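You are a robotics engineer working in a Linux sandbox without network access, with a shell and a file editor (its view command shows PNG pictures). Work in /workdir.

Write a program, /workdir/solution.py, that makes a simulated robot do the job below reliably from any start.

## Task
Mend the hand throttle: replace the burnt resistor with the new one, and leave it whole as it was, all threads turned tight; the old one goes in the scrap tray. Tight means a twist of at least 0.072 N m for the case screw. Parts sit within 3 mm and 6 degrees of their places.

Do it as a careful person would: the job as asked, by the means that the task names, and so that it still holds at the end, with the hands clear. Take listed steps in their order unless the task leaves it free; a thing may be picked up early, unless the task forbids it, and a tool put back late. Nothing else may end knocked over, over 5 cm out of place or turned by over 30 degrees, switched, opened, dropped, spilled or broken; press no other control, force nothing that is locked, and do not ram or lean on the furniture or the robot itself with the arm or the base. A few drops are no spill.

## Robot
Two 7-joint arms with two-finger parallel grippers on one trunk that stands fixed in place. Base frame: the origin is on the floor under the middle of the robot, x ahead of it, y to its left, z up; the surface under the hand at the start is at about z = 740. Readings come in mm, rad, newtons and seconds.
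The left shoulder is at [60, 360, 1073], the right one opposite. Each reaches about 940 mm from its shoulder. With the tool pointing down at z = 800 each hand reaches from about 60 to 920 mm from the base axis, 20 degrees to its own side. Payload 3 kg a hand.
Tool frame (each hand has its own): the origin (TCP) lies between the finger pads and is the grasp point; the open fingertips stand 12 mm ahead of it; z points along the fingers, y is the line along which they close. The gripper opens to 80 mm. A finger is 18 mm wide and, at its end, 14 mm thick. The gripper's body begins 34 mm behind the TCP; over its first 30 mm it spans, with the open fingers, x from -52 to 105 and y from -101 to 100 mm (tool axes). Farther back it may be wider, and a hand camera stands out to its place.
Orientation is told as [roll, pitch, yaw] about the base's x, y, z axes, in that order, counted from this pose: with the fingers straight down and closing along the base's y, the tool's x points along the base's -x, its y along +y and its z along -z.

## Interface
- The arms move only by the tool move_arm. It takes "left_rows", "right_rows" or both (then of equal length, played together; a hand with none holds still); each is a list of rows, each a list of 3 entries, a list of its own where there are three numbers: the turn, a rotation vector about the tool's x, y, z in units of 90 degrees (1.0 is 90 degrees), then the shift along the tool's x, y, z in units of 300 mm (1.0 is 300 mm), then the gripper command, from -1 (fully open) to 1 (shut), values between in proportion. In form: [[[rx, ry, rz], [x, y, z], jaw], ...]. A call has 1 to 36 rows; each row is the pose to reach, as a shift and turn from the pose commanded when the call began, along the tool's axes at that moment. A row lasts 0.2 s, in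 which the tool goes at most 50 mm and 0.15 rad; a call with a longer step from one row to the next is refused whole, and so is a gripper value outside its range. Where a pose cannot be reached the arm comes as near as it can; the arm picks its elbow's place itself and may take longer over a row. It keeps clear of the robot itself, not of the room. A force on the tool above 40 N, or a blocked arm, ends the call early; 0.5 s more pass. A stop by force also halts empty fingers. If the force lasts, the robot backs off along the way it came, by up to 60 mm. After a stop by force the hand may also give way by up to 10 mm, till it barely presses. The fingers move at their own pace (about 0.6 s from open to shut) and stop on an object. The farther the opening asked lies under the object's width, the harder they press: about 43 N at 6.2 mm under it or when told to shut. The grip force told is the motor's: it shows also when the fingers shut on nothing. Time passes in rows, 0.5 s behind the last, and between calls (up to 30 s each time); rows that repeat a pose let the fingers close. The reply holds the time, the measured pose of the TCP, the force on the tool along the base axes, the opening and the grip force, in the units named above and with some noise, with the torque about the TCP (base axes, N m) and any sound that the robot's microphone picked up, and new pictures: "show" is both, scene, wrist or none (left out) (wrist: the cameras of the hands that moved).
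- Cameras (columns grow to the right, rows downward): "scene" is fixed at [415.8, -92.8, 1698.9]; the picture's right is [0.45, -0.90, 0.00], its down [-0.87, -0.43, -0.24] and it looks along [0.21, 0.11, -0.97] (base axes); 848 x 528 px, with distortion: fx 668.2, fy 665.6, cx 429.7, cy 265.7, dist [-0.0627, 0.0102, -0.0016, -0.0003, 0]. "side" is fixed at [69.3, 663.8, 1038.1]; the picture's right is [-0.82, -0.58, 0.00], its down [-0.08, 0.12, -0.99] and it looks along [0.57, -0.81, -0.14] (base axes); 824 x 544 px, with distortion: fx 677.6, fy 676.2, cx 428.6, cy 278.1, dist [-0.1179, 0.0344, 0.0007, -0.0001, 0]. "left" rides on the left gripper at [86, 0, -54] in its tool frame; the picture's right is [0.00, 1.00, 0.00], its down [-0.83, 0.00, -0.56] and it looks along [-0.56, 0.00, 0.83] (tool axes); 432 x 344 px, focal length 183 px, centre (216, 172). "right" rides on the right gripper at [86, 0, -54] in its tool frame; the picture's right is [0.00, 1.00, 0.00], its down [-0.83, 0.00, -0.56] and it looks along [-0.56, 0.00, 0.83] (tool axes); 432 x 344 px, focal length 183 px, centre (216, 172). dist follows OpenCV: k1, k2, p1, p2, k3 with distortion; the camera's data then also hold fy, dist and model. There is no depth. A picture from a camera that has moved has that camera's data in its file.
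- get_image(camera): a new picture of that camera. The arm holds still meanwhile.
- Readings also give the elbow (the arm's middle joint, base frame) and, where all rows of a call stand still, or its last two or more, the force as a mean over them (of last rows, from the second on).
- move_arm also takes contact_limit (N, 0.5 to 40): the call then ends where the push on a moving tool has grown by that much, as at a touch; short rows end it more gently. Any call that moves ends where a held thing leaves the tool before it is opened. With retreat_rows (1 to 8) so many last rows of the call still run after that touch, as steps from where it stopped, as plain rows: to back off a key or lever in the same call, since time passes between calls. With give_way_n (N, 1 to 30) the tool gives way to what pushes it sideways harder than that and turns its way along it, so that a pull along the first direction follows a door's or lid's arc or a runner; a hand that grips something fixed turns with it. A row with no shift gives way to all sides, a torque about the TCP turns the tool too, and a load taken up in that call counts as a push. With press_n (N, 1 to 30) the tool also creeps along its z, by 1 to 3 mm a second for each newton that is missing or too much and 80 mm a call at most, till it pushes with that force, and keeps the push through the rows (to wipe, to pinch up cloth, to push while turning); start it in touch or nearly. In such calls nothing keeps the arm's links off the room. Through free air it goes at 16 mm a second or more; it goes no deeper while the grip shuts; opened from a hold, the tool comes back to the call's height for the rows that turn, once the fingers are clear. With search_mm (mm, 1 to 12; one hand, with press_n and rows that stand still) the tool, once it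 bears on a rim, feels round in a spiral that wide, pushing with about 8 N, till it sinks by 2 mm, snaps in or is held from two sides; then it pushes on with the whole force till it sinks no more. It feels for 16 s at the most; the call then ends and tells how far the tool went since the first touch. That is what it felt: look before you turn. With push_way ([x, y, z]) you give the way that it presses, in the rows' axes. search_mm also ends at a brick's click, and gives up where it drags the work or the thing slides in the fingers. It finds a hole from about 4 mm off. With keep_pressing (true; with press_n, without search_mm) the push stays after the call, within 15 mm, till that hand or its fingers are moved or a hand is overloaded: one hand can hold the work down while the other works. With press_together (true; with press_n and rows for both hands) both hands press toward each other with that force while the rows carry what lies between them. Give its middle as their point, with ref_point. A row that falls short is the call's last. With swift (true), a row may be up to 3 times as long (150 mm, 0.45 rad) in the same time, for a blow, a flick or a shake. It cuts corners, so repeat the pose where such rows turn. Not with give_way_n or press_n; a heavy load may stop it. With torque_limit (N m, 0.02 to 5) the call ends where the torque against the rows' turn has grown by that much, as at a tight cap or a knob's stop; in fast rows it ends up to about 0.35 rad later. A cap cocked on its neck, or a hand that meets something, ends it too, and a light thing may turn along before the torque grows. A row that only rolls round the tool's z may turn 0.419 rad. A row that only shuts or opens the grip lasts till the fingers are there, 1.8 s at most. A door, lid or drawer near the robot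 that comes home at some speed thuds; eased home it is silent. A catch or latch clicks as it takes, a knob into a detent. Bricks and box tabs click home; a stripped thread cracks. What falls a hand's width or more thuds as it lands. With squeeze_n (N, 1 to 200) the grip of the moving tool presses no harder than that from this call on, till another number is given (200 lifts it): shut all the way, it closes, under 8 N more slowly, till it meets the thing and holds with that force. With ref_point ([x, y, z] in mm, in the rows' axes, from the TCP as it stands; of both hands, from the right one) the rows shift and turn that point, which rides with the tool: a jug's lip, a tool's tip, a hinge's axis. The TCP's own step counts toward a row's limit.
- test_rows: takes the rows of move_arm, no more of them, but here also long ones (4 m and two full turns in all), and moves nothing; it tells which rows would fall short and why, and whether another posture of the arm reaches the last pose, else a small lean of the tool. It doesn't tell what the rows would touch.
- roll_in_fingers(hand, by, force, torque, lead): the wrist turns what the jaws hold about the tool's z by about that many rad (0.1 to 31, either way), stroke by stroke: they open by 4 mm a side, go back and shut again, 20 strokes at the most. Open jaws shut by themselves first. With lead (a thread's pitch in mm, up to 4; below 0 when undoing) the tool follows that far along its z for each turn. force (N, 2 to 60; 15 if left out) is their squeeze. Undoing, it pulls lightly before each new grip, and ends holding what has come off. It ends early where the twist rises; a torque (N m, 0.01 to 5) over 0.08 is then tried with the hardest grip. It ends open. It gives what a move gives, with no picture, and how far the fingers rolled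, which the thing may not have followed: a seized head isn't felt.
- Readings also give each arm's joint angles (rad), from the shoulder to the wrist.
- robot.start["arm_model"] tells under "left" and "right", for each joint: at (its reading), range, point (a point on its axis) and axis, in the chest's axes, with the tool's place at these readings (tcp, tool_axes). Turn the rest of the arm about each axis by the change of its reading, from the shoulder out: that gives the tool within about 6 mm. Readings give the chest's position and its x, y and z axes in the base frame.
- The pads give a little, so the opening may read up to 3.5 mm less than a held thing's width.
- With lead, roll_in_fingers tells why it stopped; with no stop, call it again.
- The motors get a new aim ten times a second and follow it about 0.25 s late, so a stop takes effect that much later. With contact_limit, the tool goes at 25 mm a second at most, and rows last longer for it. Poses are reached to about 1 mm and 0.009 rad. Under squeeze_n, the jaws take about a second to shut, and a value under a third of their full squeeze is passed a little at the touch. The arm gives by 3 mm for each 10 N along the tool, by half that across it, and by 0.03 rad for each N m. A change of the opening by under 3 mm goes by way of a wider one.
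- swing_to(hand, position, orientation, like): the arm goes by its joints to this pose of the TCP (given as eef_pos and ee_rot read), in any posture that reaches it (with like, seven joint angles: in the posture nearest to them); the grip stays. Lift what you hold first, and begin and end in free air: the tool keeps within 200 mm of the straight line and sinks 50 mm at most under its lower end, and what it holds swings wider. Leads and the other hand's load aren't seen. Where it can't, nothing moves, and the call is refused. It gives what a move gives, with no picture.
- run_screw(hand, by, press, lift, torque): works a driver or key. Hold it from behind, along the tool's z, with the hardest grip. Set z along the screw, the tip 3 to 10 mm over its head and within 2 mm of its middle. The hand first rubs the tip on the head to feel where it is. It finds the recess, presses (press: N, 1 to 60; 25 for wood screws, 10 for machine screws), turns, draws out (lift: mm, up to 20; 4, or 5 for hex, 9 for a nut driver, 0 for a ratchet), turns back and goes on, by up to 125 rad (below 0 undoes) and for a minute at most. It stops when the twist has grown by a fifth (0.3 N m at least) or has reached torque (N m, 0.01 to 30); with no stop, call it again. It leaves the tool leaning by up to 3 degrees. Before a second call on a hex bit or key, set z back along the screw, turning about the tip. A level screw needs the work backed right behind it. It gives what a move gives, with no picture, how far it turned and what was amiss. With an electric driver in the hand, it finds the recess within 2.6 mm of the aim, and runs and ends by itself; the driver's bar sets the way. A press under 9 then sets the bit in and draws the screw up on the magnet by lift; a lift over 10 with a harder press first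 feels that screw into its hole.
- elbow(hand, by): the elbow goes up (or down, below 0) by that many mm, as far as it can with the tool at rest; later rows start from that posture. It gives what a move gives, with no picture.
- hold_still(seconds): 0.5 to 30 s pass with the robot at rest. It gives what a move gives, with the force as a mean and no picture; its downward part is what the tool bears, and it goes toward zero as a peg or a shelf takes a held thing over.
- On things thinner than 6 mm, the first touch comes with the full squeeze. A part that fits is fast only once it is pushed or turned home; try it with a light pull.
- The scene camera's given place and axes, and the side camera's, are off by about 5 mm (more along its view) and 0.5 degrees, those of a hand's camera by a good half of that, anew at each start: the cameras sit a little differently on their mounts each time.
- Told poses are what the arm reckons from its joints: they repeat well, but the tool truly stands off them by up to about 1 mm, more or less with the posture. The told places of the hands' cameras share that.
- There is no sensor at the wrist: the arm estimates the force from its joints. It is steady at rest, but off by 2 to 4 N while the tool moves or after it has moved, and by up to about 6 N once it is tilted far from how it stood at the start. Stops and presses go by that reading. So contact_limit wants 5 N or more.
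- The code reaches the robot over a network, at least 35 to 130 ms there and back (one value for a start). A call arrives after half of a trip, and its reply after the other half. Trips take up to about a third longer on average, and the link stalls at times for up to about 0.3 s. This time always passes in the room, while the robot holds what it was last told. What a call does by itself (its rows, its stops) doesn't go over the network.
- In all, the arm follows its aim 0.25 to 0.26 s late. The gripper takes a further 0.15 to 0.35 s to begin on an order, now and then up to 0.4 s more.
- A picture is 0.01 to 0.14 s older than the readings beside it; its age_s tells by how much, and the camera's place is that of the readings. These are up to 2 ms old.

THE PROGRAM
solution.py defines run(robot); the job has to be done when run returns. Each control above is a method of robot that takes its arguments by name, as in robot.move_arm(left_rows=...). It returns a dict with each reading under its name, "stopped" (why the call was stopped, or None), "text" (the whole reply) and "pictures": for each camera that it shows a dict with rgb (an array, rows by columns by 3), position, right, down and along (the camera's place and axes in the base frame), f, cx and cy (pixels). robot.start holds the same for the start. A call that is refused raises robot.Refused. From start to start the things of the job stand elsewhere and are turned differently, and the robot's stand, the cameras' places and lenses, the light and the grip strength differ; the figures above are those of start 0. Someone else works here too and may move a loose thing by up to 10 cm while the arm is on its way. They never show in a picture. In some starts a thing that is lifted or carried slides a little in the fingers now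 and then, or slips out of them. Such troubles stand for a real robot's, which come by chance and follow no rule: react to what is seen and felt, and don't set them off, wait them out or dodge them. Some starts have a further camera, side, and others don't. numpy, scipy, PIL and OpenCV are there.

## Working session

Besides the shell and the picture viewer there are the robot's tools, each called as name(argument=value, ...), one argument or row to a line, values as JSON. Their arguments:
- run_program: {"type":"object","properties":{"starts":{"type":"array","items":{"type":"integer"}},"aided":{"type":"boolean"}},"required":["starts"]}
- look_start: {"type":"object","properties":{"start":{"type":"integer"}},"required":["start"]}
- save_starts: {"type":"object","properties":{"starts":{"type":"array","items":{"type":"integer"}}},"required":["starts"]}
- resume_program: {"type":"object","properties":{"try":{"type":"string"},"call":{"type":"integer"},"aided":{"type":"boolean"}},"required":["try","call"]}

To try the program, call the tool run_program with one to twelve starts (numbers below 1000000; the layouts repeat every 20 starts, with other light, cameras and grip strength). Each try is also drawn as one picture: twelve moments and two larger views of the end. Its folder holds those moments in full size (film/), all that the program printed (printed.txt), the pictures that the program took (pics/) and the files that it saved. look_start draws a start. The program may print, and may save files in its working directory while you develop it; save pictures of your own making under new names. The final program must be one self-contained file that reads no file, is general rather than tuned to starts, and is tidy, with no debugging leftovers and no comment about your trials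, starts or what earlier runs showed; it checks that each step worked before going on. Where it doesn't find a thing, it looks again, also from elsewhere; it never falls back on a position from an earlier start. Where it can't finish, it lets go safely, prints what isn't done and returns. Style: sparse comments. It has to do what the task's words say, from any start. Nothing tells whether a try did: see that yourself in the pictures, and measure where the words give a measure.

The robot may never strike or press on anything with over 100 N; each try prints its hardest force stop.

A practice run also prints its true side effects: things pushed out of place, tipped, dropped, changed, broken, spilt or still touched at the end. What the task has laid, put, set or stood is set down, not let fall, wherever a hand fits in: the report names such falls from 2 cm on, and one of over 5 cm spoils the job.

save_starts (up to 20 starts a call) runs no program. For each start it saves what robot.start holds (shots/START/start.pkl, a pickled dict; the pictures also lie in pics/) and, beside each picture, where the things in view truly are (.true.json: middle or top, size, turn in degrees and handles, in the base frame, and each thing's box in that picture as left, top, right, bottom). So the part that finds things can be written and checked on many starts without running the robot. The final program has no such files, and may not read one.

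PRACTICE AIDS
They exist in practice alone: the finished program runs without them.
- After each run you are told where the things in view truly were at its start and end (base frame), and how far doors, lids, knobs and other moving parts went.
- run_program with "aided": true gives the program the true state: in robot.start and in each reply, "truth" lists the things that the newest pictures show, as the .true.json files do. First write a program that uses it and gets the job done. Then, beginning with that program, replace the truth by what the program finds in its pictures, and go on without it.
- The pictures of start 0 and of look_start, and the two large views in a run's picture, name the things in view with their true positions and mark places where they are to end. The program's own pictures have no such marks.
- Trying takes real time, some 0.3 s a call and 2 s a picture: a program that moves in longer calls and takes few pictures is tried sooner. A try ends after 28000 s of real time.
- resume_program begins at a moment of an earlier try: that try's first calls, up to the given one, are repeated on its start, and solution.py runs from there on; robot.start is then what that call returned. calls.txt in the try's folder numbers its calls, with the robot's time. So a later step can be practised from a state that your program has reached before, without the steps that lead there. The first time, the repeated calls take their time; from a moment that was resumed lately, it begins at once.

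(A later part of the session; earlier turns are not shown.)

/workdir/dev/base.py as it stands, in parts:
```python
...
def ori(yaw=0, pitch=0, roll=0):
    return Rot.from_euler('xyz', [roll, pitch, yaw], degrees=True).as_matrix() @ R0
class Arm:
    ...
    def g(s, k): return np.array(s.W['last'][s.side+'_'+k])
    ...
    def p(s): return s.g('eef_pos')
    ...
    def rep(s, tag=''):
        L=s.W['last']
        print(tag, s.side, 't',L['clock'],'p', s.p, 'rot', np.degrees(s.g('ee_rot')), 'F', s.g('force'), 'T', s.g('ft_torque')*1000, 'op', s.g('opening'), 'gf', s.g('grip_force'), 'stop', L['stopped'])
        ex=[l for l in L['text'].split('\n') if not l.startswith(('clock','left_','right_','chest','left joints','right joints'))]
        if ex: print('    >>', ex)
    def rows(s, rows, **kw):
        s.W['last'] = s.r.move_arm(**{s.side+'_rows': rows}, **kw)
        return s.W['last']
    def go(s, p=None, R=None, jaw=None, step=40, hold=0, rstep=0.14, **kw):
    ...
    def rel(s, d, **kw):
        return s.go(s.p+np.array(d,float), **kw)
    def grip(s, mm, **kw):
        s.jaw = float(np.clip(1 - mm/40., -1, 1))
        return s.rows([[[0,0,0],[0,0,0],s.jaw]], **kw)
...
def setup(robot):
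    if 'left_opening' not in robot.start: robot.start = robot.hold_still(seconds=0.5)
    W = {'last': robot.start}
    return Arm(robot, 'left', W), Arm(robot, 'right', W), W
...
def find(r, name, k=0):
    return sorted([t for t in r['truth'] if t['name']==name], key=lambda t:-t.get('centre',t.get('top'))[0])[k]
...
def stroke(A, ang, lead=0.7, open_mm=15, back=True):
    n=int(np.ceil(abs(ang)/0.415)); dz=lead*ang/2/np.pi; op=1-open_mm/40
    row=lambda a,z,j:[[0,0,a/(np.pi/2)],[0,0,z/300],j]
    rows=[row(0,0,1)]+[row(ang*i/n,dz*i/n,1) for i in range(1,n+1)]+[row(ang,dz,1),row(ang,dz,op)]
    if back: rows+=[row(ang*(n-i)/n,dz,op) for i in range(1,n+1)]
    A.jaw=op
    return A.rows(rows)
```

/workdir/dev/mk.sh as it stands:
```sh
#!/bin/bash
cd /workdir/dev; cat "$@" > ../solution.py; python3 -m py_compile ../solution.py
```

View /workdir/m0.png

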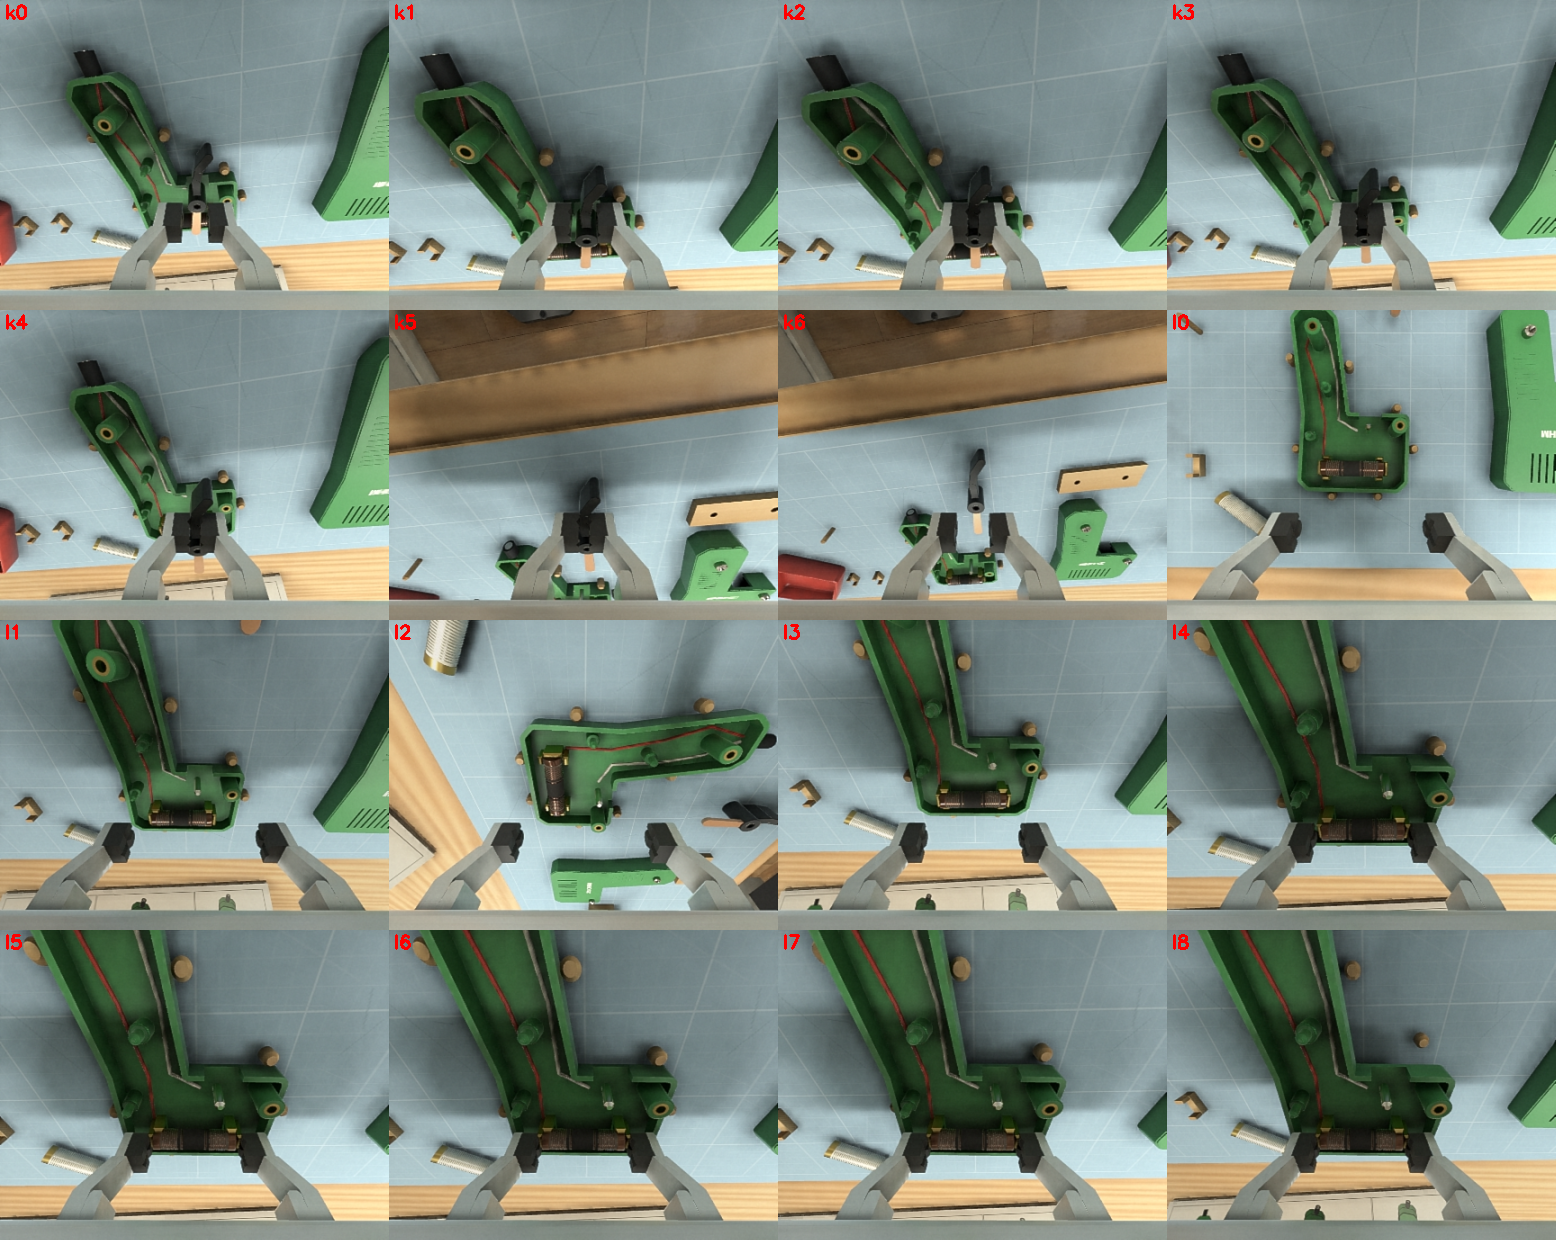

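View /workdir/m1.png

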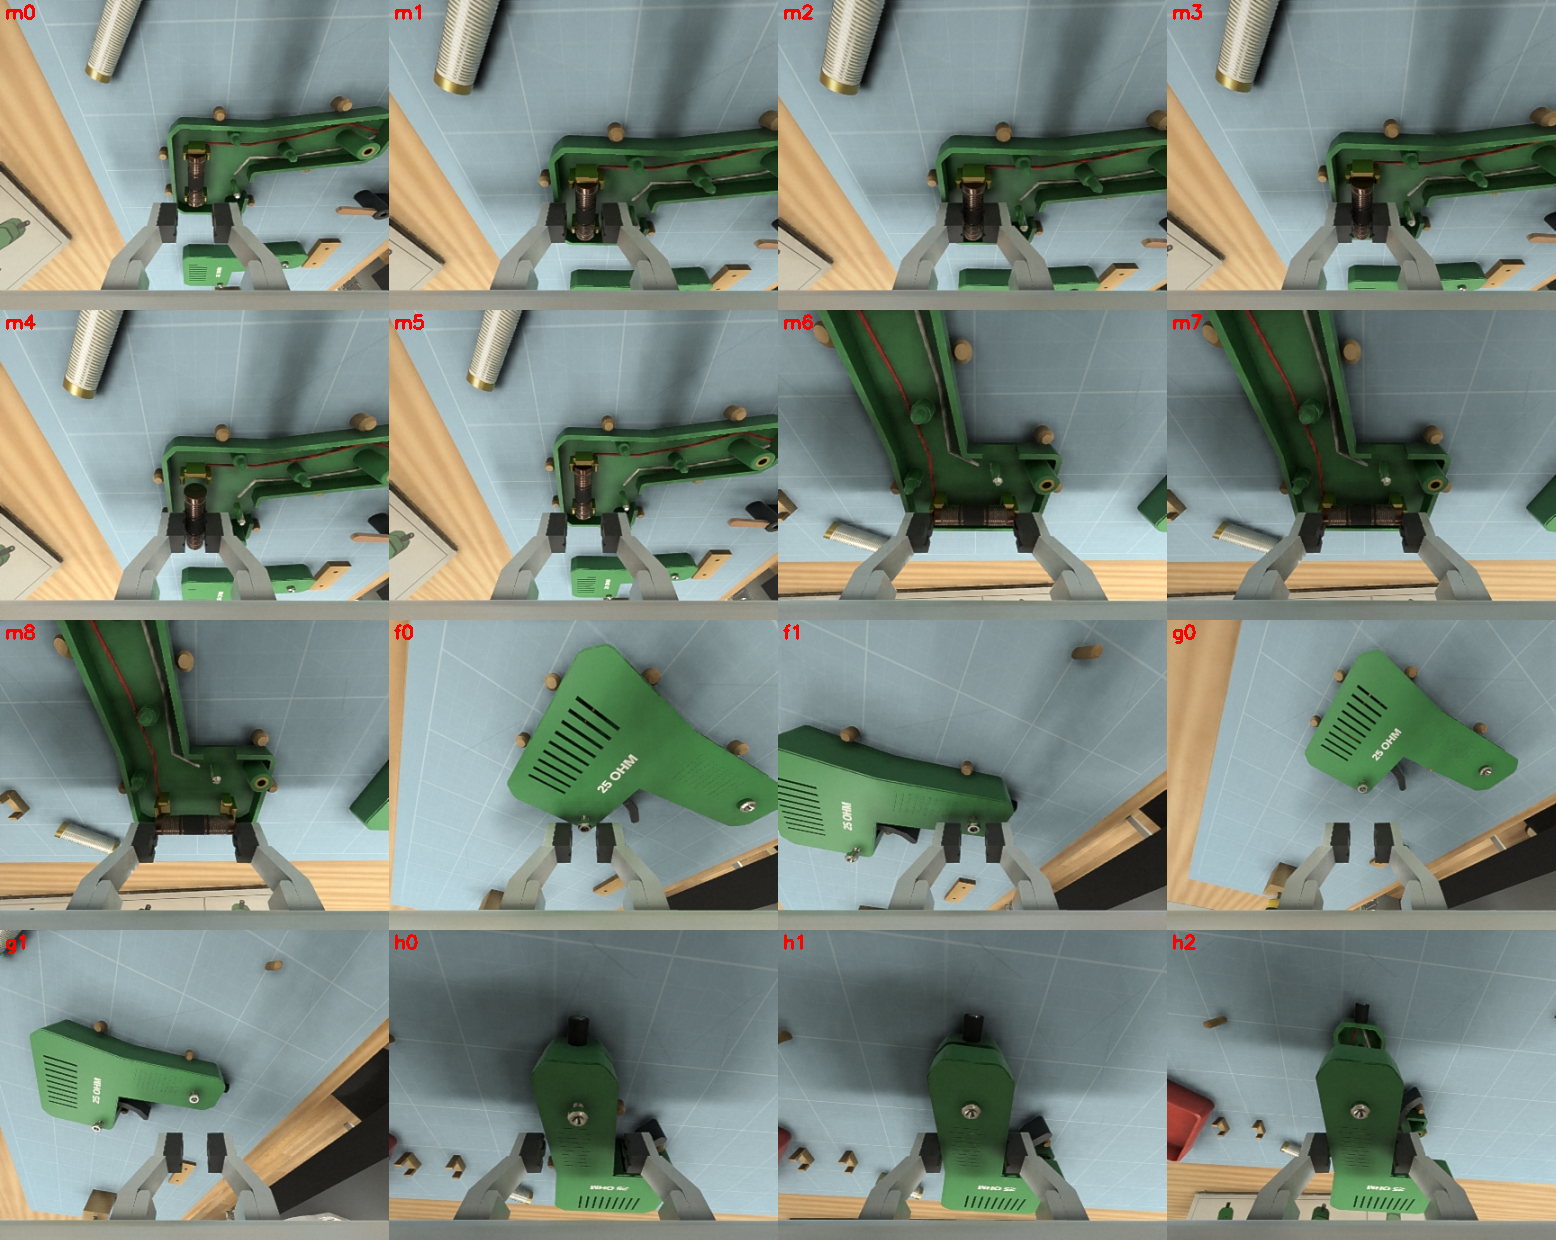

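```bash
cd /workdir; sed -n '/^def run/,$p' runs/012_start0/solution.py; for s in 0 1 2 10 12 13; do echo == $s; cut -c1-330 runs/012_start$s/printed.txt | grep -v '^   T' | tail -22 | cut -c1-260 | grep -E '>>|tq|slip|angle|deg' | head -12; done
```

```text
def run(robot):
    L, R, W = setup(robot)
    s=np.array(find(robot.start,'case screw')['centre']); x,y=s[:2]
    R.go([480,-250,985], ori(0))
    L.go([x,y,830], ori(0), jaw=0.5)
    L.go([x,y,788.3], ori(0), hold=1);L.go([x,y,788.3], ori(0), hold=1); L.rep()
    yaw=lambda: np.degrees(L.g('ee_rot')[2])
    for T in (0.03,0.05,0.072):
        r=roll(L,1.2,step=0.1,torque_limit=T); print('free',T,yaw(),r['stopped']); roll(L,np.radians(yaw()))
    L.grip(0, squeeze_n=200); L.rep()
    for T,st in ((0.05,.1),(0.072,.1),(0.1,.1),(0.14,.1),(0.18,.1),(0.25,.1),(0.072,.41),(0.1,.41)):
        roll(L,-1.2); y0=yaw()
        r=roll(L,1.8,step=st,torque_limit=T)
        q=robot.get_image(camera='left')
        print('T',T,st,'turned %.1f'%(y0-yaw()),find(q,'case screw')['yaw']-find(q,'throttle case')['yaw'],L.g('grip_force'),L.g('ft_torque')[2],r['stopped'])
    roll(L,-1.2); L.grip(16)
    L.do('roll_in_fingers', by=2.5, force=25, lead=0.8, torque=0.1); L.rep(); q=robot.get_image(camera='left'); print(find(q,'case screw')['yaw']-find(q,'throttle case')['yaw'])
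== 0
    >> ['fingers rolled: 1.937', 'strokes: 4', 'stopped: the twist at the wrist rose to the torque asked for']
== 1
    >> ['fingers rolled: 2.496', 'strokes: 2']
== 2
    >> ['fingers rolled: 1.466', 'strokes: 2', 'stopped: the twist at the wrist rose to the torque asked for']
== 10
    >> ['fingers rolled: 2.496', 'strokes: 2']
== 12
    >> ['fingers rolled: 2.496', 'strokes: 4']
== 13
    >> ['fingers rolled: 2.496', 'strokes: 2']
```

```bash
cd /workdir; cat runs/012_start10/printed.txt | cut -c1-420 | head -60; cat runs/012_start10/calls.txt | cut -c1-200 | tail -20
```

```text
 left t 6.2 p [476.8 110.2 787.9] rot [0.   0.11 0.11] F [-0.4 -1.7 -1.1] T [120.  80.  40.] op 20.4 gf 0.0 stop None
free 0.03 -68.92682275423803 stopped in row 12 (left hand): the torque grew by the amount asked; the commanded pose is now the measured one
free 0.05 -68.98411853375111 None
free 0.072 -37.872510258147415 stopped in row 8 (left hand): the torque grew by the amount asked; the commanded pose is now the measured one
 left t 19.6 p [477.  111.2 787.6] rot [ 0.   -0.29  0.  ] F [ 1.8 -0.6 -1.1] T [-70. 200.  80.] op 7.9 gf 32.1 stop None
T 0.05 0.1 turned 39.8 28.0 31.6 0.06 stopped in row 8 (left hand): the torque grew by the amount asked; the commanded pose is now the measured one
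T 0.072 0.1 turned 45.1 52.0 32.0 0.01 stopped in row 10 (left hand): the torque grew by the amount asked; the commanded pose is now the measured one
T 0.1 0.1 turned 103.4 19.0 32.2 -0.09 None
T 0.14 0.1 turned 103.3 -3.0 31.8 -0.02 None
T 0.18 0.1 turned 103.4 -5.0 32.3 0.01 None
T 0.25 0.1 turned 103.2 -5.0 32.1 0.04 None
T 0.072 0.41 turned 73.9 -6.0 31.5 0.01 stopped in row 5 (left hand): the torque grew by the amount asked; the commanded pose is now the measured one
T 0.1 0.41 turned 103.8 -10.0 31.9 0.01 None
 left t 67.4 p [475.4 110.4 787.7] rot [ -0.17   0.23 161.63] F [ 1.8  0.3 -0.1] T [-40. 210. -50.] op 15.0 gf 0.0 stop None
    >> ['fingers rolled: 2.496', 'strokes: 2']
-4.0
20 33.0 s get_image
21 34.2 s move_arm
22 39.1 s move_arm
23 39.2 s get_image
24 40.3 s move_arm
25 45.7 s move_arm
26 45.7 s get_image
27 46.9 s move_arm
28 51.0 s move_arm
29 51.1 s get_image
30 52.2 s move_arm
31 53.8 s move_arm
32 53.8 s get_image
33 55.0 s move_arm
34 56.7 s move_arm
35 56.8 s get_image
36 57.9 s move_arm
37 59.1 s move_arm
38 67.4 s roll_in_fingers
39 67.5 s get_image
```

```bash
cd /workdir; for s in 0 1 2 10 12 13; do echo == $s; grep -E '^T |^-?[0-9]+\.0$|gf [0-9]{2}' runs/012_start$s/printed.txt | cut -c1-70 | awk '{printf "%s | ", $0} END {print ""}' | sed 's/stopped in row[^|]*/S/g'; done; echo; cut -c1-400 runs/003_start0/printed.txt | head -40
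```

```text
== 0
 left t 13.6 p [576.7 110.7 788.5] rot [ 0.    0.23 -0.23] F [ 1.4 -0. | T 0.05 0.1 turned 17.5 50.0 42.7 0.09 S| T 0.072 0.1 turned 103.0 18.0 43.1 0.04 None | T 0.1 0.1 turned 62.2 25.0 43.2 -0.01 S| T 0.14 0.1 turned 10.4 81.0 43.1 -0.03 S| T 0.18 0.1 turned 102.8 36.0 42.6 -0.11 None | T 0.25 0.1 turned 103.1 1.0 42.9 0.18 None | T 0.072 0.41 turned 103.2 -11.0 43.3 -0.09 None | T 0.1 0.41 turned 26.4 29.0 43.4 -0.04 S| -14.0 | 
== 1
 left t 15.0 p [626.9  60.7 788.7] rot [ 0.11 -0.34 -0.11] F [ 1.2 -0. | T 0.05 0.1 turned 34.1 31.0 24.0 0.07 S| T 0.072 0.1 turned 103.4 6.0 24.4 0.05 None | T 0.1 0.1 turned 95.7 2.0 24.2 0.09 S| T 0.14 0.1 turned 72.7 -1.0 23.8 0.1 S| T 0.18 0.1 turned 103.4 -5.0 24.2 0.06 None | T 0.25 0.1 turned 103.1 -3.0 23.8 0.12 None | T 0.072 0.41 turned 103.1 -5.0 24.3 0.0 None | T 0.1 0.41 turned 103.5 -5.0 23.8 0.04 S| -6.0 | 
== 2
 left t 17.4 p [576.4 110.1 788.8] rot [0.11 0.11 0.  ] F [ 0.5 -0.9 - | T 0.05 0.1 turned 37.5 7.0 43.8 -0.03 S| T 0.072 0.1 turned 7.3 68.0 44.1 -0.02 S| T 0.1 0.1 turned 103.2 11.0 44.3 0.08 None | T 0.14 0.1 turned 86.2 -6.0 44.4 -0.03 S| T 0.18 0.1 turned 103.3 -17.0 43.9 -0.02 None | T 0.25 0.1 turned 102.9 -18.0 43.9 0.11 None | T 0.072 0.41 turned 50.3 -8.0 43.5 -0.11 S| T 0.1 0.41 turned 90.7 -21.0 43.9 0.06 S| -10.0 | 
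== 10
 left t 19.6 p [477.  111.2 787.6] rot [ 0.   -0.29  0.  ] F [ 1.8 -0. | T 0.05 0.1 turned 39.8 28.0 31.6 0.06 S| T 0.072 0.1 turned 45.1 52.0 32.0 0.01 S| T 0.1 0.1 turned 103.4 19.0 32.2 -0.09 None | T 0.14 0.1 turned 103.3 -3.0 31.8 -0.02 None | T 0.18 0.1 turned 103.4 -5.0 32.3 0.01 None | T 0.25 0.1 turned 103.2 -5.0 32.1 0.04 None | T 0.072 0.41 turned 73.9 -6.0 31.5 0.01 S| T 0.1 0.41 turned 103.8 -10.0 31.9 0.01 None | -4.0 | 
== 12
 left t 16.2 p [626.1 109.6 788.5] rot [ 0.11 -0.29  0.17] F [ 1.7 -0. | T 0.05 0.1 turned 103.4 -6.0 35.1 -0.18 None | T 0.072 0.1 turned 9.1 51.0 35.1 -0.09 S| T 0.1 0.1 turned 103.1 18.0 34.3 -0.15 None | T 0.14 0.1 turned 97.1 -10.0 34.8 0.08 S| T 0.18 0.1 turned 103.6 -14.0 34.7 -0.2 None | T 0.25 0.1 turned 103.2 -12.0 35.4 0.01 None | T 0.072 0.41 turned 68.4 -13.0 35.3 0.03 S| T 0.1 0.41 turned 101.8 -14.0 34.8 0.0 S| -11.0 | 
== 13
 left t 21.0 p [626.9  60.4 789. ] rot [-0.17  0.29  0.29] F [-0.2  1. | T 0.05 0.1 turned 7.7 59.0 28.1 -0.02 S| T 0.072 0.1 turned 21.0 109.0 28.0 0.12 S| T 0.1 0.1 turned 53.5 77.0 28.3 0.1 S| T 0.14 0.1 turned 103.2 28.0 28.6 -0.02 None | T 0.18 0.1 turned 103.2 -3.0 27.7 0.13 None | T 0.25 0.1 turned 102.9 -9.0 28.1 0.11 None | T 0.072 0.41 turned 76.7 6.0 27.9 -0.01 S| T 0.1 0.41 turned 103.1 -10.0 28.1 0.04 None | -10.0 | 

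 left t 4.8 p [557.7 369.  879.5] rot [0. 0. 0.] F [-0.4  0.4  0.6] T [ -30. -150.   40.] op 56.0 gf 0.1 stop None
 left t 7.0 p [557.4 369.7 820.2] rot [0. 0. 0.] F [ 0.2  0.6 -1. ] T [-140.  -80.  -10.] op 56.0 gf 0.0 stop None
 left t 8.8 p [557.4 369.6 820.3] rot [0. 0. 0.] F [ 0.7  0.  -0.9] T [-50.  10.  20.] op 31.1 gf 42.4 stop None
   T stubby screwdriver [558.0, 371.0, 794.0] yaw 72.0 tilt 87 [745.0, 842.0] [[558.0, 369.0, 820.0]]
 left t 10.9 p [557.9 369.8 880.6] rot [0. 0. 0.] F [ 1.9  0.6 -1.3] T [-150.   80.   80.] op 31.1 gf 43.2 stop None
   T stubby screwdriver [559.0, 371.0, 854.0] yaw 73.0 tilt 87 [806.0, 903.0] [[559.0, 370.0, 880.0]]
 left t 13.7 p [503.1  41.  879.7] rot [-0.11  0.    0.  ] F [ 0.6  0.6 -0.7] T [-10. -10. 130.] op 31.1 gf 42.7 stop None
   T stubby screwdriver [504.0, 43.0, 854.0] yaw 74.0 tilt 87 [805.0, 902.0] [[504.0, 41.0, 879.0]]
 right t 17.1 p [502.2 -59.6 789.2] rot [ -0.11 -35.18  90.07] F [ 1.3 -0.1  2.3] T [-150. -260. -160.] op 79.9 gf 0.0 stop None
 left t 19.2 p [503.   42.1 860.1] rot [0. 0. 0.] F [ 1.1  0.7 -0.1] T [-50. 140. 140.] op 30.9 gf 43.0 stop None
   T stubby screwdriver [504.0, 44.0, 834.0] yaw 75.0 tilt 87 [785.0, 882.0] [[503.0, 42.0, 860.0]]
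```

```bash
cd /workdir; for r in 004 005 006; do echo == $r; sed -n '/^def run/,$p' runs/${r}_start0/solution.py; cut -c1-300 runs/${r}_start0/printed.txt | grep -v '^   T' | head -30; done
```

```text
== 004
def run(robot):
    L, R, W = setup(robot)
    L.snap('c00')
    L.go([501.8,46.8,860], ori(0), hold=1); L.go([501.8,46.8,860], ori(0), hold=1); L.rep(); L.snap('c0'); R.snap('c1')
    R.go([503,-170,850], ori(90,-35,0), hold=1);
    for i in range(3):
        L.do('run_screw', by=-20, press=10, lift=4); L.rep(); print(W['last'].keys()); tr(L.snap(f'c{2+i}'),'driver','screw')
 left t 21.3 p [502.2  46.7 859.7] rot [0. 0. 0.] F [ 0.6  0.9 -1.1] T [-100.   30.  100.] op 30.9 gf 42.8 stop None
 left t 85.8 p [503.1  43.3 856. ] rot [ 3.61  1.43 84.51] F [ 1.   1.6 -0.9] T [-220.   40.   10.] op 30.9 gf 42.3 stop None
    >> ['turned: -2.985']
dict_keys(['stopped', 'text', 'clock', 'left_eef_pos', 'left_ee_rot', 'left_force', 'left_ft_torque', 'left_opening', 'left_grip_force', 'left_joint angles', 'left_elbow', 'right_eef_pos', 'right_ee_rot', 'right_force', 'right_ft_torque', 'right_opening', 'right_grip_force', 'right_joint angles', 'r
 left t 134.7 p [498.4  42.5 860.3] rot [ 2.41  1.49 85.83] F [ 2.3 -1.  -0.2] T [-20. 290. -10.] op 30.9 gf 42.1 stop None
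    >> ['turned: -13.177']
dict_keys(['stopped', 'text', 'clock', 'left_eef_pos', 'left_ee_rot', 'left_force', 'left_ft_torque', 'left_opening', 'left_grip_force', 'left_joint angles', 'left_elbow', 'right_eef_pos', 'right_ee_rot', 'right_force', 'right_ft_torque', 'right_opening', 'right_grip_force', 'right_joint angles', 'r
 left t 188.2 p [501.7  43.  855.5] rot [2.41 2.29 4.53] F [0.2 0.3 0.5] T [-60.  40.  20.] op 30.9 gf 42.1 stop None
    >> ['turned: -19.967']
dict_keys(['stopped', 'text', 'clock', 'left_eef_pos', 'left_ee_rot', 'left_force', 'left_ft_torque', 'left_opening', 'left_grip_force', 'left_joint angles', 'left_elbow', 'right_eef_pos', 'right_ee_rot', 'right_force', 'right_ft_torque', 'right_opening', 'right_grip_force', 'right_joint angles', 'r
== 005
def run(robot):
    L, R, W = setup(robot)
    R.go([480,-250,985], ori(0), hold=1)
    L.go([577,111,830], ori(-90), jaw=0.5, hold=1); L.rep()
    L.go([577,111,795], ori(-90), hold=1); L.rep()
    L.go([577,111,780], ori(-90), step=2, contact_limit=6); L.rep(); L.snap('d0')
    z=L.p[2]
    L.go([577,111,z+1], ori(-90), hold=2); L.rep();  L.go([577,111,z+1], ori(-90), hold=2); L.rep(); tr(L.snap('d1'),'screw')
    L.grip(0, squeeze_n=200); L.rep(); tr(L.snap('d2'),'screw')
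    for i in range(3):
        roll(L,-0.1, hold=2); L.rep()
    tr(L.snap('d3'),'screw','case')
    roll(L,-2.5, dz=-0.28, hold=1); L.rep(); tr(L.snap('d4'),'screw','case')
    L.grip(18); L.rep()
    roll(L,2.8); L.rep()
    L.do('roll_in_fingers', by=-12, force=20, lead=-0.7); L.rep(); tr(L.snap('d5'),'screw','case')
 left t 4.4 p [576.5 111.8 830.1] rot [ -0.11   0.11 -90.13] F [ 0.3  1.7 -1.6] T [-170.  -40.   60.] op 20.2 gf 0.1 stop None
 left t 5.4 p [576.9 110.2 794.8] rot [ -0.11   0.11 -90.01] F [ 2.4 -0.1 -0.7] T [-270.  170.  -20.] op 20.2 gf 0.1 stop None
 left t 7.2 p [577.  110.7 787.3] rot [  0.11  -0.29 -90.01] F [ 0.3  0.3 -0.9] T [-180.   20.   30.] op 20.2 gf 0.1 stop stopped in row 6 (left hand): the force on the tool changed by as much as was asked; the commanded pose now lies on the row's line, as far along as the tool got
    >> ["stopped in row 6 (left hand): the force on the tool changed by as much as was asked; the commanded pose now lies on the row's line, as far along as the tool got"]
 left t 8.5 p [577.1 110.4 788.4] rot [ -0.11   0.11 -90.01] F [ 0.5 -0.5 -0.5] T [-40.  40.  30.] op 20.2 gf 0.1 stop None
 left t 9.7 p [576.9 111.5 788.2] rot [ -0.11   0.11 -90.01] F [ 0.7 -1.2 -0.3] T [60. 60. 40.] op 20.2 gf 0.0 stop None
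 left t 11.2 p [577.3 111.5 788.3] rot [ -0.11   0.11 -90.01] F [ 1.3 -0.1 -1.2] T [-90.  90.  10.] op 7.6 gf 43.0 stop None
 left t 12.5 p [577.2 111.7 788.3] rot [  0.11   0.23 -84.28] F [ 1.3  0.  -0.5] T [-60.  50.  40.] op 7.6 gf 42.6 stop None
 left t 13.7 p [577.1 111.7 788.4] rot [  0.06   0.23 -78.38] F [1.3 0.8 0.5] T [-120.   60.  150.] op 7.6 gf 42.7 stop None
 left t 14.9 p [577.1 111.7 788.4] rot [  0.23  -0.11 -72.59] F [ 1.  -0.9 -0.3] T [110.  70.  90.] op 7.6 gf 42.5 stop None
 left t 17.2 p [577.6 111.8 788.7] rot [-0.11 -0.11 70.59] F [ 0.4 -0.2  0. ] T [-140.  200.  100.] op 7.6 gf 42.9 stop None
 left t 19.0 p [577.6 111.8 788.7] rot [-0.11 -0.11 70.53] F [1.  0.5 1.2] T [-120.  290.   90.] op 17.6 gf 0.2 stop None
 left t 21.1 p [577.1 111.4 788. ] rot [  0.4    0.   -90.41] F [ 1.  1. -1.] T [-220.  170.   20.] op 17.6 gf 0.1 stop None
 left t 72.0 p [576.8 112.  790.7] rot [-0.11  0.4  58.61] F [0.4 1.4 0.1] T [-370.   70.  120.] op 14.4 gf 0.1 stop None
    >> ['fingers rolled: -12.008', 'strokes: 5']
== 006
def run(robot):
    L, R, W = setup(robot)
    s=np.array(find(robot.start,'case screw')['centre']); x,y=s[:2]
    R.go([480,-250,985], ori(0))
    L.go([x,y,830], ori(0), jaw=0.5)
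    L.go([x,y,788.3], ori(0), hold=1);L.go([x,y,788.3], ori(0), hold=1); L.rep()
    def m(tag, pic=False):
        v=[]
        for i in range(3):
            W['last']=robot.hold_still(seconds=0.5); v.append(L.g('ft_torque')[2])
        t=''
        if pic:
            r=robot.get_image(camera='left'); t=(find(r,'case screw')['yaw'],find(r,'throttle case')['yaw'])
        print(tag,'yaw %.1f'%np.degrees(L.g('ee_rot')[2]),v,L.g('opening'),L.g('grip_force'),t,[l for l in W['last']['text'].split('\n') if 'sound' in l or 'hear' in l])
    for a in (0.1,0.1,-0.1,-0.1): roll(L,a); m('free')
    L.grip(0, squeeze_n=200); L.rep()
    roll(L,-1.0); m('undone',True)
    for i in range(16):
        r=roll(L,0.15); 
        ex=[l for l in r['text'].split('\n') if not l.startswith(('clock','left','right','chest'))]
        if ex: print(ex)
        m('t',i%2==1)
 left t 5.7 p [577.3 110.7 787.9] rot [ 0.   -0.23 -0.29] F [1.7 0.2 0.1] T [-90. 100. -60.] op 20.2 gf 0.1 stop None
free yaw -5.6 [np.float64(-0.02), np.float64(0.0), np.float64(0.01)] 20.2 0.0  []
free yaw -11.4 [np.float64(0.0), np.float64(0.02), np.float64(0.03)] 20.2 0.1  []
free yaw -5.9 [np.float64(0.02), np.float64(0.03), np.float64(0.04)] 20.2 0.0  []
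free yaw -0.2 [np.float64(-0.02), np.float64(0.0), np.float64(-0.02)] 20.2 0.0  []
 left t 23.5 p [576.8 111.5 788.2] rot [ 0.11 -0.17 -0.23] F [0.9 1.5 1.3] T [-180.   70.   20.] op 7.6 gf 42.6 stop None
undone yaw 57.1 [np.float64(0.04), np.float64(0.05), np.float64(0.04)] 7.6 42.9 (-33.0, -89.0) []
t yaw 48.7 [np.float64(-0.03), np.float64(-0.05), np.float64(-0.05)] 7.6 42.8  []
t yaw 40.2 [np.float64(0.04), np.float64(0.04), np.float64(0.03)] 7.6 42.7 (-50.0, -89.0) []
t yaw 31.6 [np.float64(-0.04), np.float64(-0.04), np.float64(-0.02)] 7.6 42.8  []
t yaw 23.0 [np.float64(0.13), np.float64(0.15), np.float64(0.15)] 7.6 43.4 (-67.0, -90.0) []
t yaw 14.5 [np.float64(0.03), np.float64(0.04), np.float64(0.03)] 7.6 43.0  []
t yaw 5.9 [np.float64(0.08), np.float64(0.11), np.float64(0.09)] 7.6 42.4 (-84.0, -91.0) []
t yaw -2.5 [np.float64(-0.04), np.float64(-0.04), np.float64(-0.06)] 7.6 42.7  []
t yaw -11.2 [np.float64(0.02), np.float64(0.01), np.float64(0.03)] 7.6 42.7 (-100.0, -91.0) []
t yaw -19.7 [np.float64(0.11), np.float64(0.1), np.float64(0.1)] 7.3 43.2  []
t yaw -28.4 [np.float64(0.03), np.float64(0.03), np.float64(0.04)] 7.3 43.4 (-104.0, -92.0) []
t yaw -37.3 [np.float64(-0.02), np.float64(-0.03), np.float64(-0.01)] 7.1 43.1  []
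t yaw -45.7 [np.float64(0.06), np.float64(0.04), np.float64(0.04)] 7.4 42.7 (-106.0, -92.0) []
t yaw -54.3 [np.float64(0.12), np.float64(0.13), np.float64(0.14)] 7.4 42.8  []
t yaw -62.7 [np.float64(0.11), np.float64(0.1), np.float64(0.11)] 6.9 43.2 (-113.0, -92.0) []
t yaw -71.4 [np.float64(0.02), np.float64(-0.06), np.float64(-0.04)] 7.0 43.0  []
t yaw -79.9 [np.float64(-0.08), np.float64(-0.09), np.float64(-0.07)] 7.4 43.7 (-113.0, -92.0) []
```

```bash
cd /workdir/dev; cat > e13.py <<'E'
def run(robot):
    L, R, W = setup(robot)
    s=np.array(find(robot.start,'case screw')['centre']); x,y=s[:2]
    L.go([x,y,830], ori(-200), jaw=0.6) if False else None
    R.go([480,-250,985], ori(0))
    L.go([x,y,830], ori(-120), jaw=0.6); L.go([x,y,830], ori(-240))
    L.go([x,y,788.3], ori(-240), hold=1);L.go([x,y,788.3], ori(-240), hold=1)
    L.grip(15, squeeze_n=200)
    for i in range(5): stroke(L,-5.2,lead=0.8)
    L.go([x,y,800], ori(-120)); L.go([x,y,800], ori(0))
    log=open('log.txt','w')
    for sq in (200,15,200):
        L.go([x,y,792.5], ori(0), hold=1);L.go([x,y,792.5], ori(0), hold=1)
        L.grip(0, squeeze_n=sq); W['last']=robot.hold_still(seconds=0.5)
        z0=L.p[2]; f0=L.g('force')[2]
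        out=[]
        for k in range(1,11):
            r=L.rows([[[0,0,0],[0,0,1.5/300],1]])
            out.append('%.1f:%.1f/%.1f'%(1.5*k,z0-L.p[2],L.g('force')[2]-f0))
            if r['stopped'] or L.p[2]<788: break
        W['last']=robot.hold_still(seconds=2)
        print('sq',sq,'gf',L.g('grip_force'),'op',L.g('opening'),' '.join(out),'rest %.1f/%.1f'%(z0-L.p[2],L.g('force')[2]-f0),r['stopped'])
        L.rows([[[0,0,0],[0,0,-(1.5*k-(z0-L.p[2]))/300],1]])
        L.grip(15, squeeze_n=200); L.go([x,y,800], ori(0))
E
./mk.sh base.py e13.py
```

```text
(no output)
```

run_program(
  starts=[0,1,13],
  aided=true,
)

```text
start 0: the program ran to its end; ended at 109 s after 67 calls; force stops 0; side effects: none; picture: runs/014_start0/film.png
truly, at the start (base frame, mm): new resistor middle [652.0, -21.0, 752.0], turned -127.0 degrees; wiper trigger middle [575.0, 91.0, 760.0], turned -90.0 degrees; throttle cover middle [555.0, 70.0, 767.0], turned -90.0 degrees; case screw middle [577.0, 111.0, 771.0], turned -90.0 degrees; case screw middle [503.0, 42.0, 771.0], turned -90.0 degrees; burnt resistor middle [611.0, 75.0, 760.0], turned -90.0 degrees; scrap tray inside top [596.0, -167.0, 750.0], turned -37.0 degrees; stubby screwdriver middle [559.0, 371.0, 794.0], turned 76.0 degrees; scrap tray middle [596.0, -167.0, 757.0], turned -37.0 degrees; throttle work board middle [540.0, 75.0, 760.0], turned -90.0 degrees; throttle case middle [549.0, 70.0, 757.0], turned -90.0 degrees
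truly, at the end (base frame, mm): new resistor middle [652.0, -21.0, 753.0], turned -127.0 degrees; wiper trigger middle [575.0, 91.0, 760.0], turned -88.0 degrees; throttle cover middle [555.0, 71.0, 767.0], turned -89.0 degrees; case screw middle [577.0, 111.0, 774.0], turned -26.0 degrees; case screw middle [503.0, 42.0, 771.0], turned -89.0 degrees; scrap tray inside top [596.0, -167.0, 750.0], turned -37.0 degrees; throttle case middle [549.0, 71.0, 757.0], turned -89.0 degrees; throttle work board middle [540.0, 75.0, 760.0], turned -90.0 degrees; stubby screwdriver middle [558.0, 370.0, 794.0], turned 61.0 degrees; scrap tray middle [596.0, -167.0, 757.0], turned -37.0 degrees; throttle leaflet middle [887.0, -9.0, 873.0], turned -85.0 degrees
sq 200 gf 42.9 op 7.3 1.5:0.0/2.2 3.0:0.0/7.0 4.5:0.1/8.6 6.0:0.1/14.2 7.5:-0.1/16.0 9.0:-0.1/18.2 10.5:0.4/21.2 12.0:0.6/24.0 13.5:0.6/26.4 15.0:0.7/30.9 rest 0.7/30.3 None
sq 15 gf 26.5 op 7.4 1.5:0.8/3.5 3.0:0.9/6.3 4.5:1.0/8.8 6.0:1.1/10.9 7.5:1.3/15.1 9.0:1.7/17.0 10.5:1.8/20.0 12.0:2.0/24.5 13.5:2.1/27.4 15.0:2.1/29.6 rest 2.1/29.1 None
sq 200 gf 43.0 op 7.1 1.5:0.0/2.5 3.0:0.1/7.1 4.5:0.1/9.5 6.0:0.2/13.3 7.5:0.3/15.4 9.0:0.4/17.6 10.5:0.5/21.0 12.0:0.6/24.2 13.5:1.3/26.3 15.0:1.3/30.2 rest 1.3/30.4 None

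start 1: the program ran to its end; ended at 108 s after 67 calls; force stops 0; side effects: none; picture: runs/014_start1/film.png
truly, at the start (base frame, mm): new resistor middle [546.0, -77.0, 752.0], turned -39.0 degrees; wiper trigger middle [625.0, 41.0, 760.0], turned -90.0 degrees; throttle cover middle [605.0, 21.0, 767.0], turned -90.0 degrees; case screw middle [627.0, 61.0, 771.0], turned -90.0 degrees; case screw middle [553.0, -8.0, 771.0], turned -90.0 degrees; scrap tray inside top [608.0, -213.0, 750.0], turned -20.0 degrees; stubby screwdriver middle [608.0, 321.0, 794.0], turned 76.0 degrees; scrap tray middle [608.0, -213.0, 757.0], turned -20.0 degrees; throttle work board middle [590.0, 25.0, 760.0], turned -90.0 degrees; throttle case middle [599.0, 21.0, 757.0], turned -90.0 degrees; throttle leaflet middle [906.0, 39.0, 873.0], turned -78.0 degrees
truly, at the end (base frame, mm): new resistor middle [546.0, -77.0, 753.0], turned -39.0 degrees; wiper trigger middle [625.0, 41.0, 760.0], turned -87.0 degrees; throttle cover middle [605.0, 21.0, 767.0], turned -90.0 degrees; case screw middle [553.0, -8.0, 771.0], turned -90.0 degrees; scrap tray inside top [608.0, -213.0, 750.0], turned -20.0 degrees; throttle case middle [599.0, 21.0, 757.0], turned -90.0 degrees; throttle work board middle [590.0, 25.0, 760.0], turned -90.0 degrees; stubby screwdriver middle [608.0, 321.0, 794.0], turned 64.0 degrees; scrap tray middle [608.0, -213.0, 757.0], turned -20.0 degrees; throttle leaflet middle [906.0, 39.0, 873.0], turned -78.0 degrees
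sq 200 gf 24.3 op 7.5 1.5:0.5/2.1 3.0:0.6/4.2 4.5:0.8/8.0 6.0:1.0/9.3 7.5:1.6/10.9 9.0:1.6/11.8 10.5:1.7/16.0 12.0:1.8/18.2 13.5:1.9/22.4 15.0:1.9/24.1 rest 1.9/23.5 None
sq 15 gf 13.5 op 7.8 1.5:1.5/2.2 3.0:1.5/4.8 4.5:1.8/7.0 6.0:2.2/8.9 7.5:2.3/12.6 9.0:2.3/13.8 10.5:2.4/17.9 12.0:2.3/19.5 13.5:2.3/20.9 15.0:2.4/24.8 rest 2.7/25.1 None
sq 200 gf 24.5 op 7.5 1.5:0.8/3.1 3.0:0.8/4.5 4.5:1.0/8.4 6.0:1.1/9.4 7.5:1.2/10.0 9.0:1.9/12.3 10.5:2.0/15.8 12.0:2.1/18.5 13.5:2.2/21.5 15.0:2.2/23.0 rest 2.2/23.5 None

start 13: the program ran to its end; ended at 112 s after 67 calls; force stops 0; side effects: none; picture: runs/014_start13/film.png
truly, at the start (base frame, mm): new resistor middle [706.0, -107.0, 752.0], turned 137.0 degrees; wiper trigger middle [625.0, 41.0, 760.0], turned -90.0 degrees; throttle cover middle [605.0, 21.0, 767.0], turned -90.0 degrees; case screw middle [627.0, 61.0, 771.0], turned -90.0 degrees; case screw middle [553.0, -8.0, 771.0], turned -90.0 degrees; burnt resistor middle [661.0, 25.0, 760.0], turned -90.0 degrees; scrap tray inside top [669.0, -220.0, 750.0], turned -86.0 degrees; scrap tray middle [669.0, -220.0, 757.0], turned -86.0 degrees; stubby screwdriver middle [608.0, 321.0, 794.0], turned 76.0 degrees; throttle work board middle [590.0, 25.0, 760.0], turned -90.0 degrees; throttle case middle [599.0, 21.0, 757.0], turned -90.0 degrees
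truly, at the end (base frame, mm): new resistor middle [707.0, -107.0, 753.0], turned 137.0 degrees; wiper trigger middle [626.0, 39.0, 760.0], turned -91.0 degrees; throttle cover middle [605.0, 19.0, 767.0], turned -91.0 degrees; case screw middle [628.0, 60.0, 774.0], turned -28.0 degrees; case screw middle [553.0, -9.0, 771.0], turned -91.0 degrees; burnt resistor middle [662.0, 24.0, 760.0], turned -91.0 degrees; scrap tray inside top [670.0, -220.0, 750.0], turned -86.0 degrees; throttle case middle [599.0, 19.0, 757.0], turned -91.0 degrees; throttle work board middle [590.0, 25.0, 760.0], turned -90.0 degrees; stubby screwdriver middle [608.0, 321.0, 794.0], turned 61.0 degrees; throttle leaflet middle [899.0, 2.0, 873.0], turned -91.0 degrees; scrap tray middle [670.0, -220.0, 757.0], turned -86.0 degrees
sq 200 gf 28.1 op 7.4 1.5:0.2/2.1 3.0:0.3/6.3 4.5:0.3/8.6 6.0:0.4/13.5 7.5:0.5/15.5 9.0:0.6/17.9 10.5:1.3/19.1 12.0:1.4/23.6 13.5:1.4/26.1 15.0:1.5/30.8 rest 1.5/31.1 None
sq 15 gf 20.4 op 7.4 1.5:0.0/2.8 3.0:0.2/6.4 4.5:0.4/8.6 6.0:0.5/10.8 7.5:1.0/13.8 9.0:1.1/17.4 10.5:1.1/18.5 12.0:1.2/20.7 13.5:1.3/24.1 15.0:1.3/26.5 rest 1.3/26.5 None
sq 200 gf 28.0 op 7.4 1.5:0.1/2.0 3.0:0.1/6.3 4.5:0.1/7.8 6.0:0.3/12.0 7.5:0.3/12.7 9.0:0.4/14.9 10.5:1.0/18.2 12.0:1.1/21.5 13.5:1.1/22.9 15.0:1.2/27.8 rest 1.3/27.7 None
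```

```bash
cd /workdir/dev; cat > e14.py <<'E'
def run(robot):
    L, R, W = setup(robot)
    s=np.array(find(robot.start,'case screw')['centre']); x,y=s[:2]
    R.go([500,-140,850], ori(57.7), jaw=1); R.go([500,-140,761], ori(57.7), hold=1)
    R.rows([[[0,0,0],[0,0,0],1]]*10, press_n=30, keep_pressing=True); R.rep()
    Y=-122.3
    L.go([x,y,830], ori(Y), jaw=0.6)
    for sq,sg in ((200,1),(200,-1),(12,1)):
        L.go([x,y,788.3], ori(Y), hold=1);L.go([x,y,788.3], ori(Y), hold=1)
        L.grip(0, squeeze_n=sq); W['last']=robot.hold_still(seconds=0.5)
        ax=L.R[:,0]*sg; p0=L.p; f0=L.g('force')
        out=[]
        for k in range(1,11):
            r=L.rows([[[0,0,0],[sg*1.0/300,0,0],1]])
            out.append('%d:%.1f/%.1f'%(k,(L.p-p0)@ax,-(L.g('force')-f0)@ax))
            if r['stopped'] or (L.p-p0)@ax>7: break
        q=robot.get_image(camera='left')
        print('sq',sq,'gf',L.g('grip_force'),'op',L.g('opening'),' '.join(out),r['stopped'],find(q,'case screw')['centre'],find(q,'throttle work board')['centre'],R.g('force'))
        L.rows([[[0,0,0],[-sg*(k-(L.p-p0)@ax)/300,0,0],1]])
        L.grip(15, squeeze_n=200); L.go([x,y,800], ori(Y))
        x,y=find(robot.get_image(camera='left'),'case screw')['centre'][:2]
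    R.rel([0,0,60])
E
./mk.sh base.py e14.py
```

```text
(no output)
```

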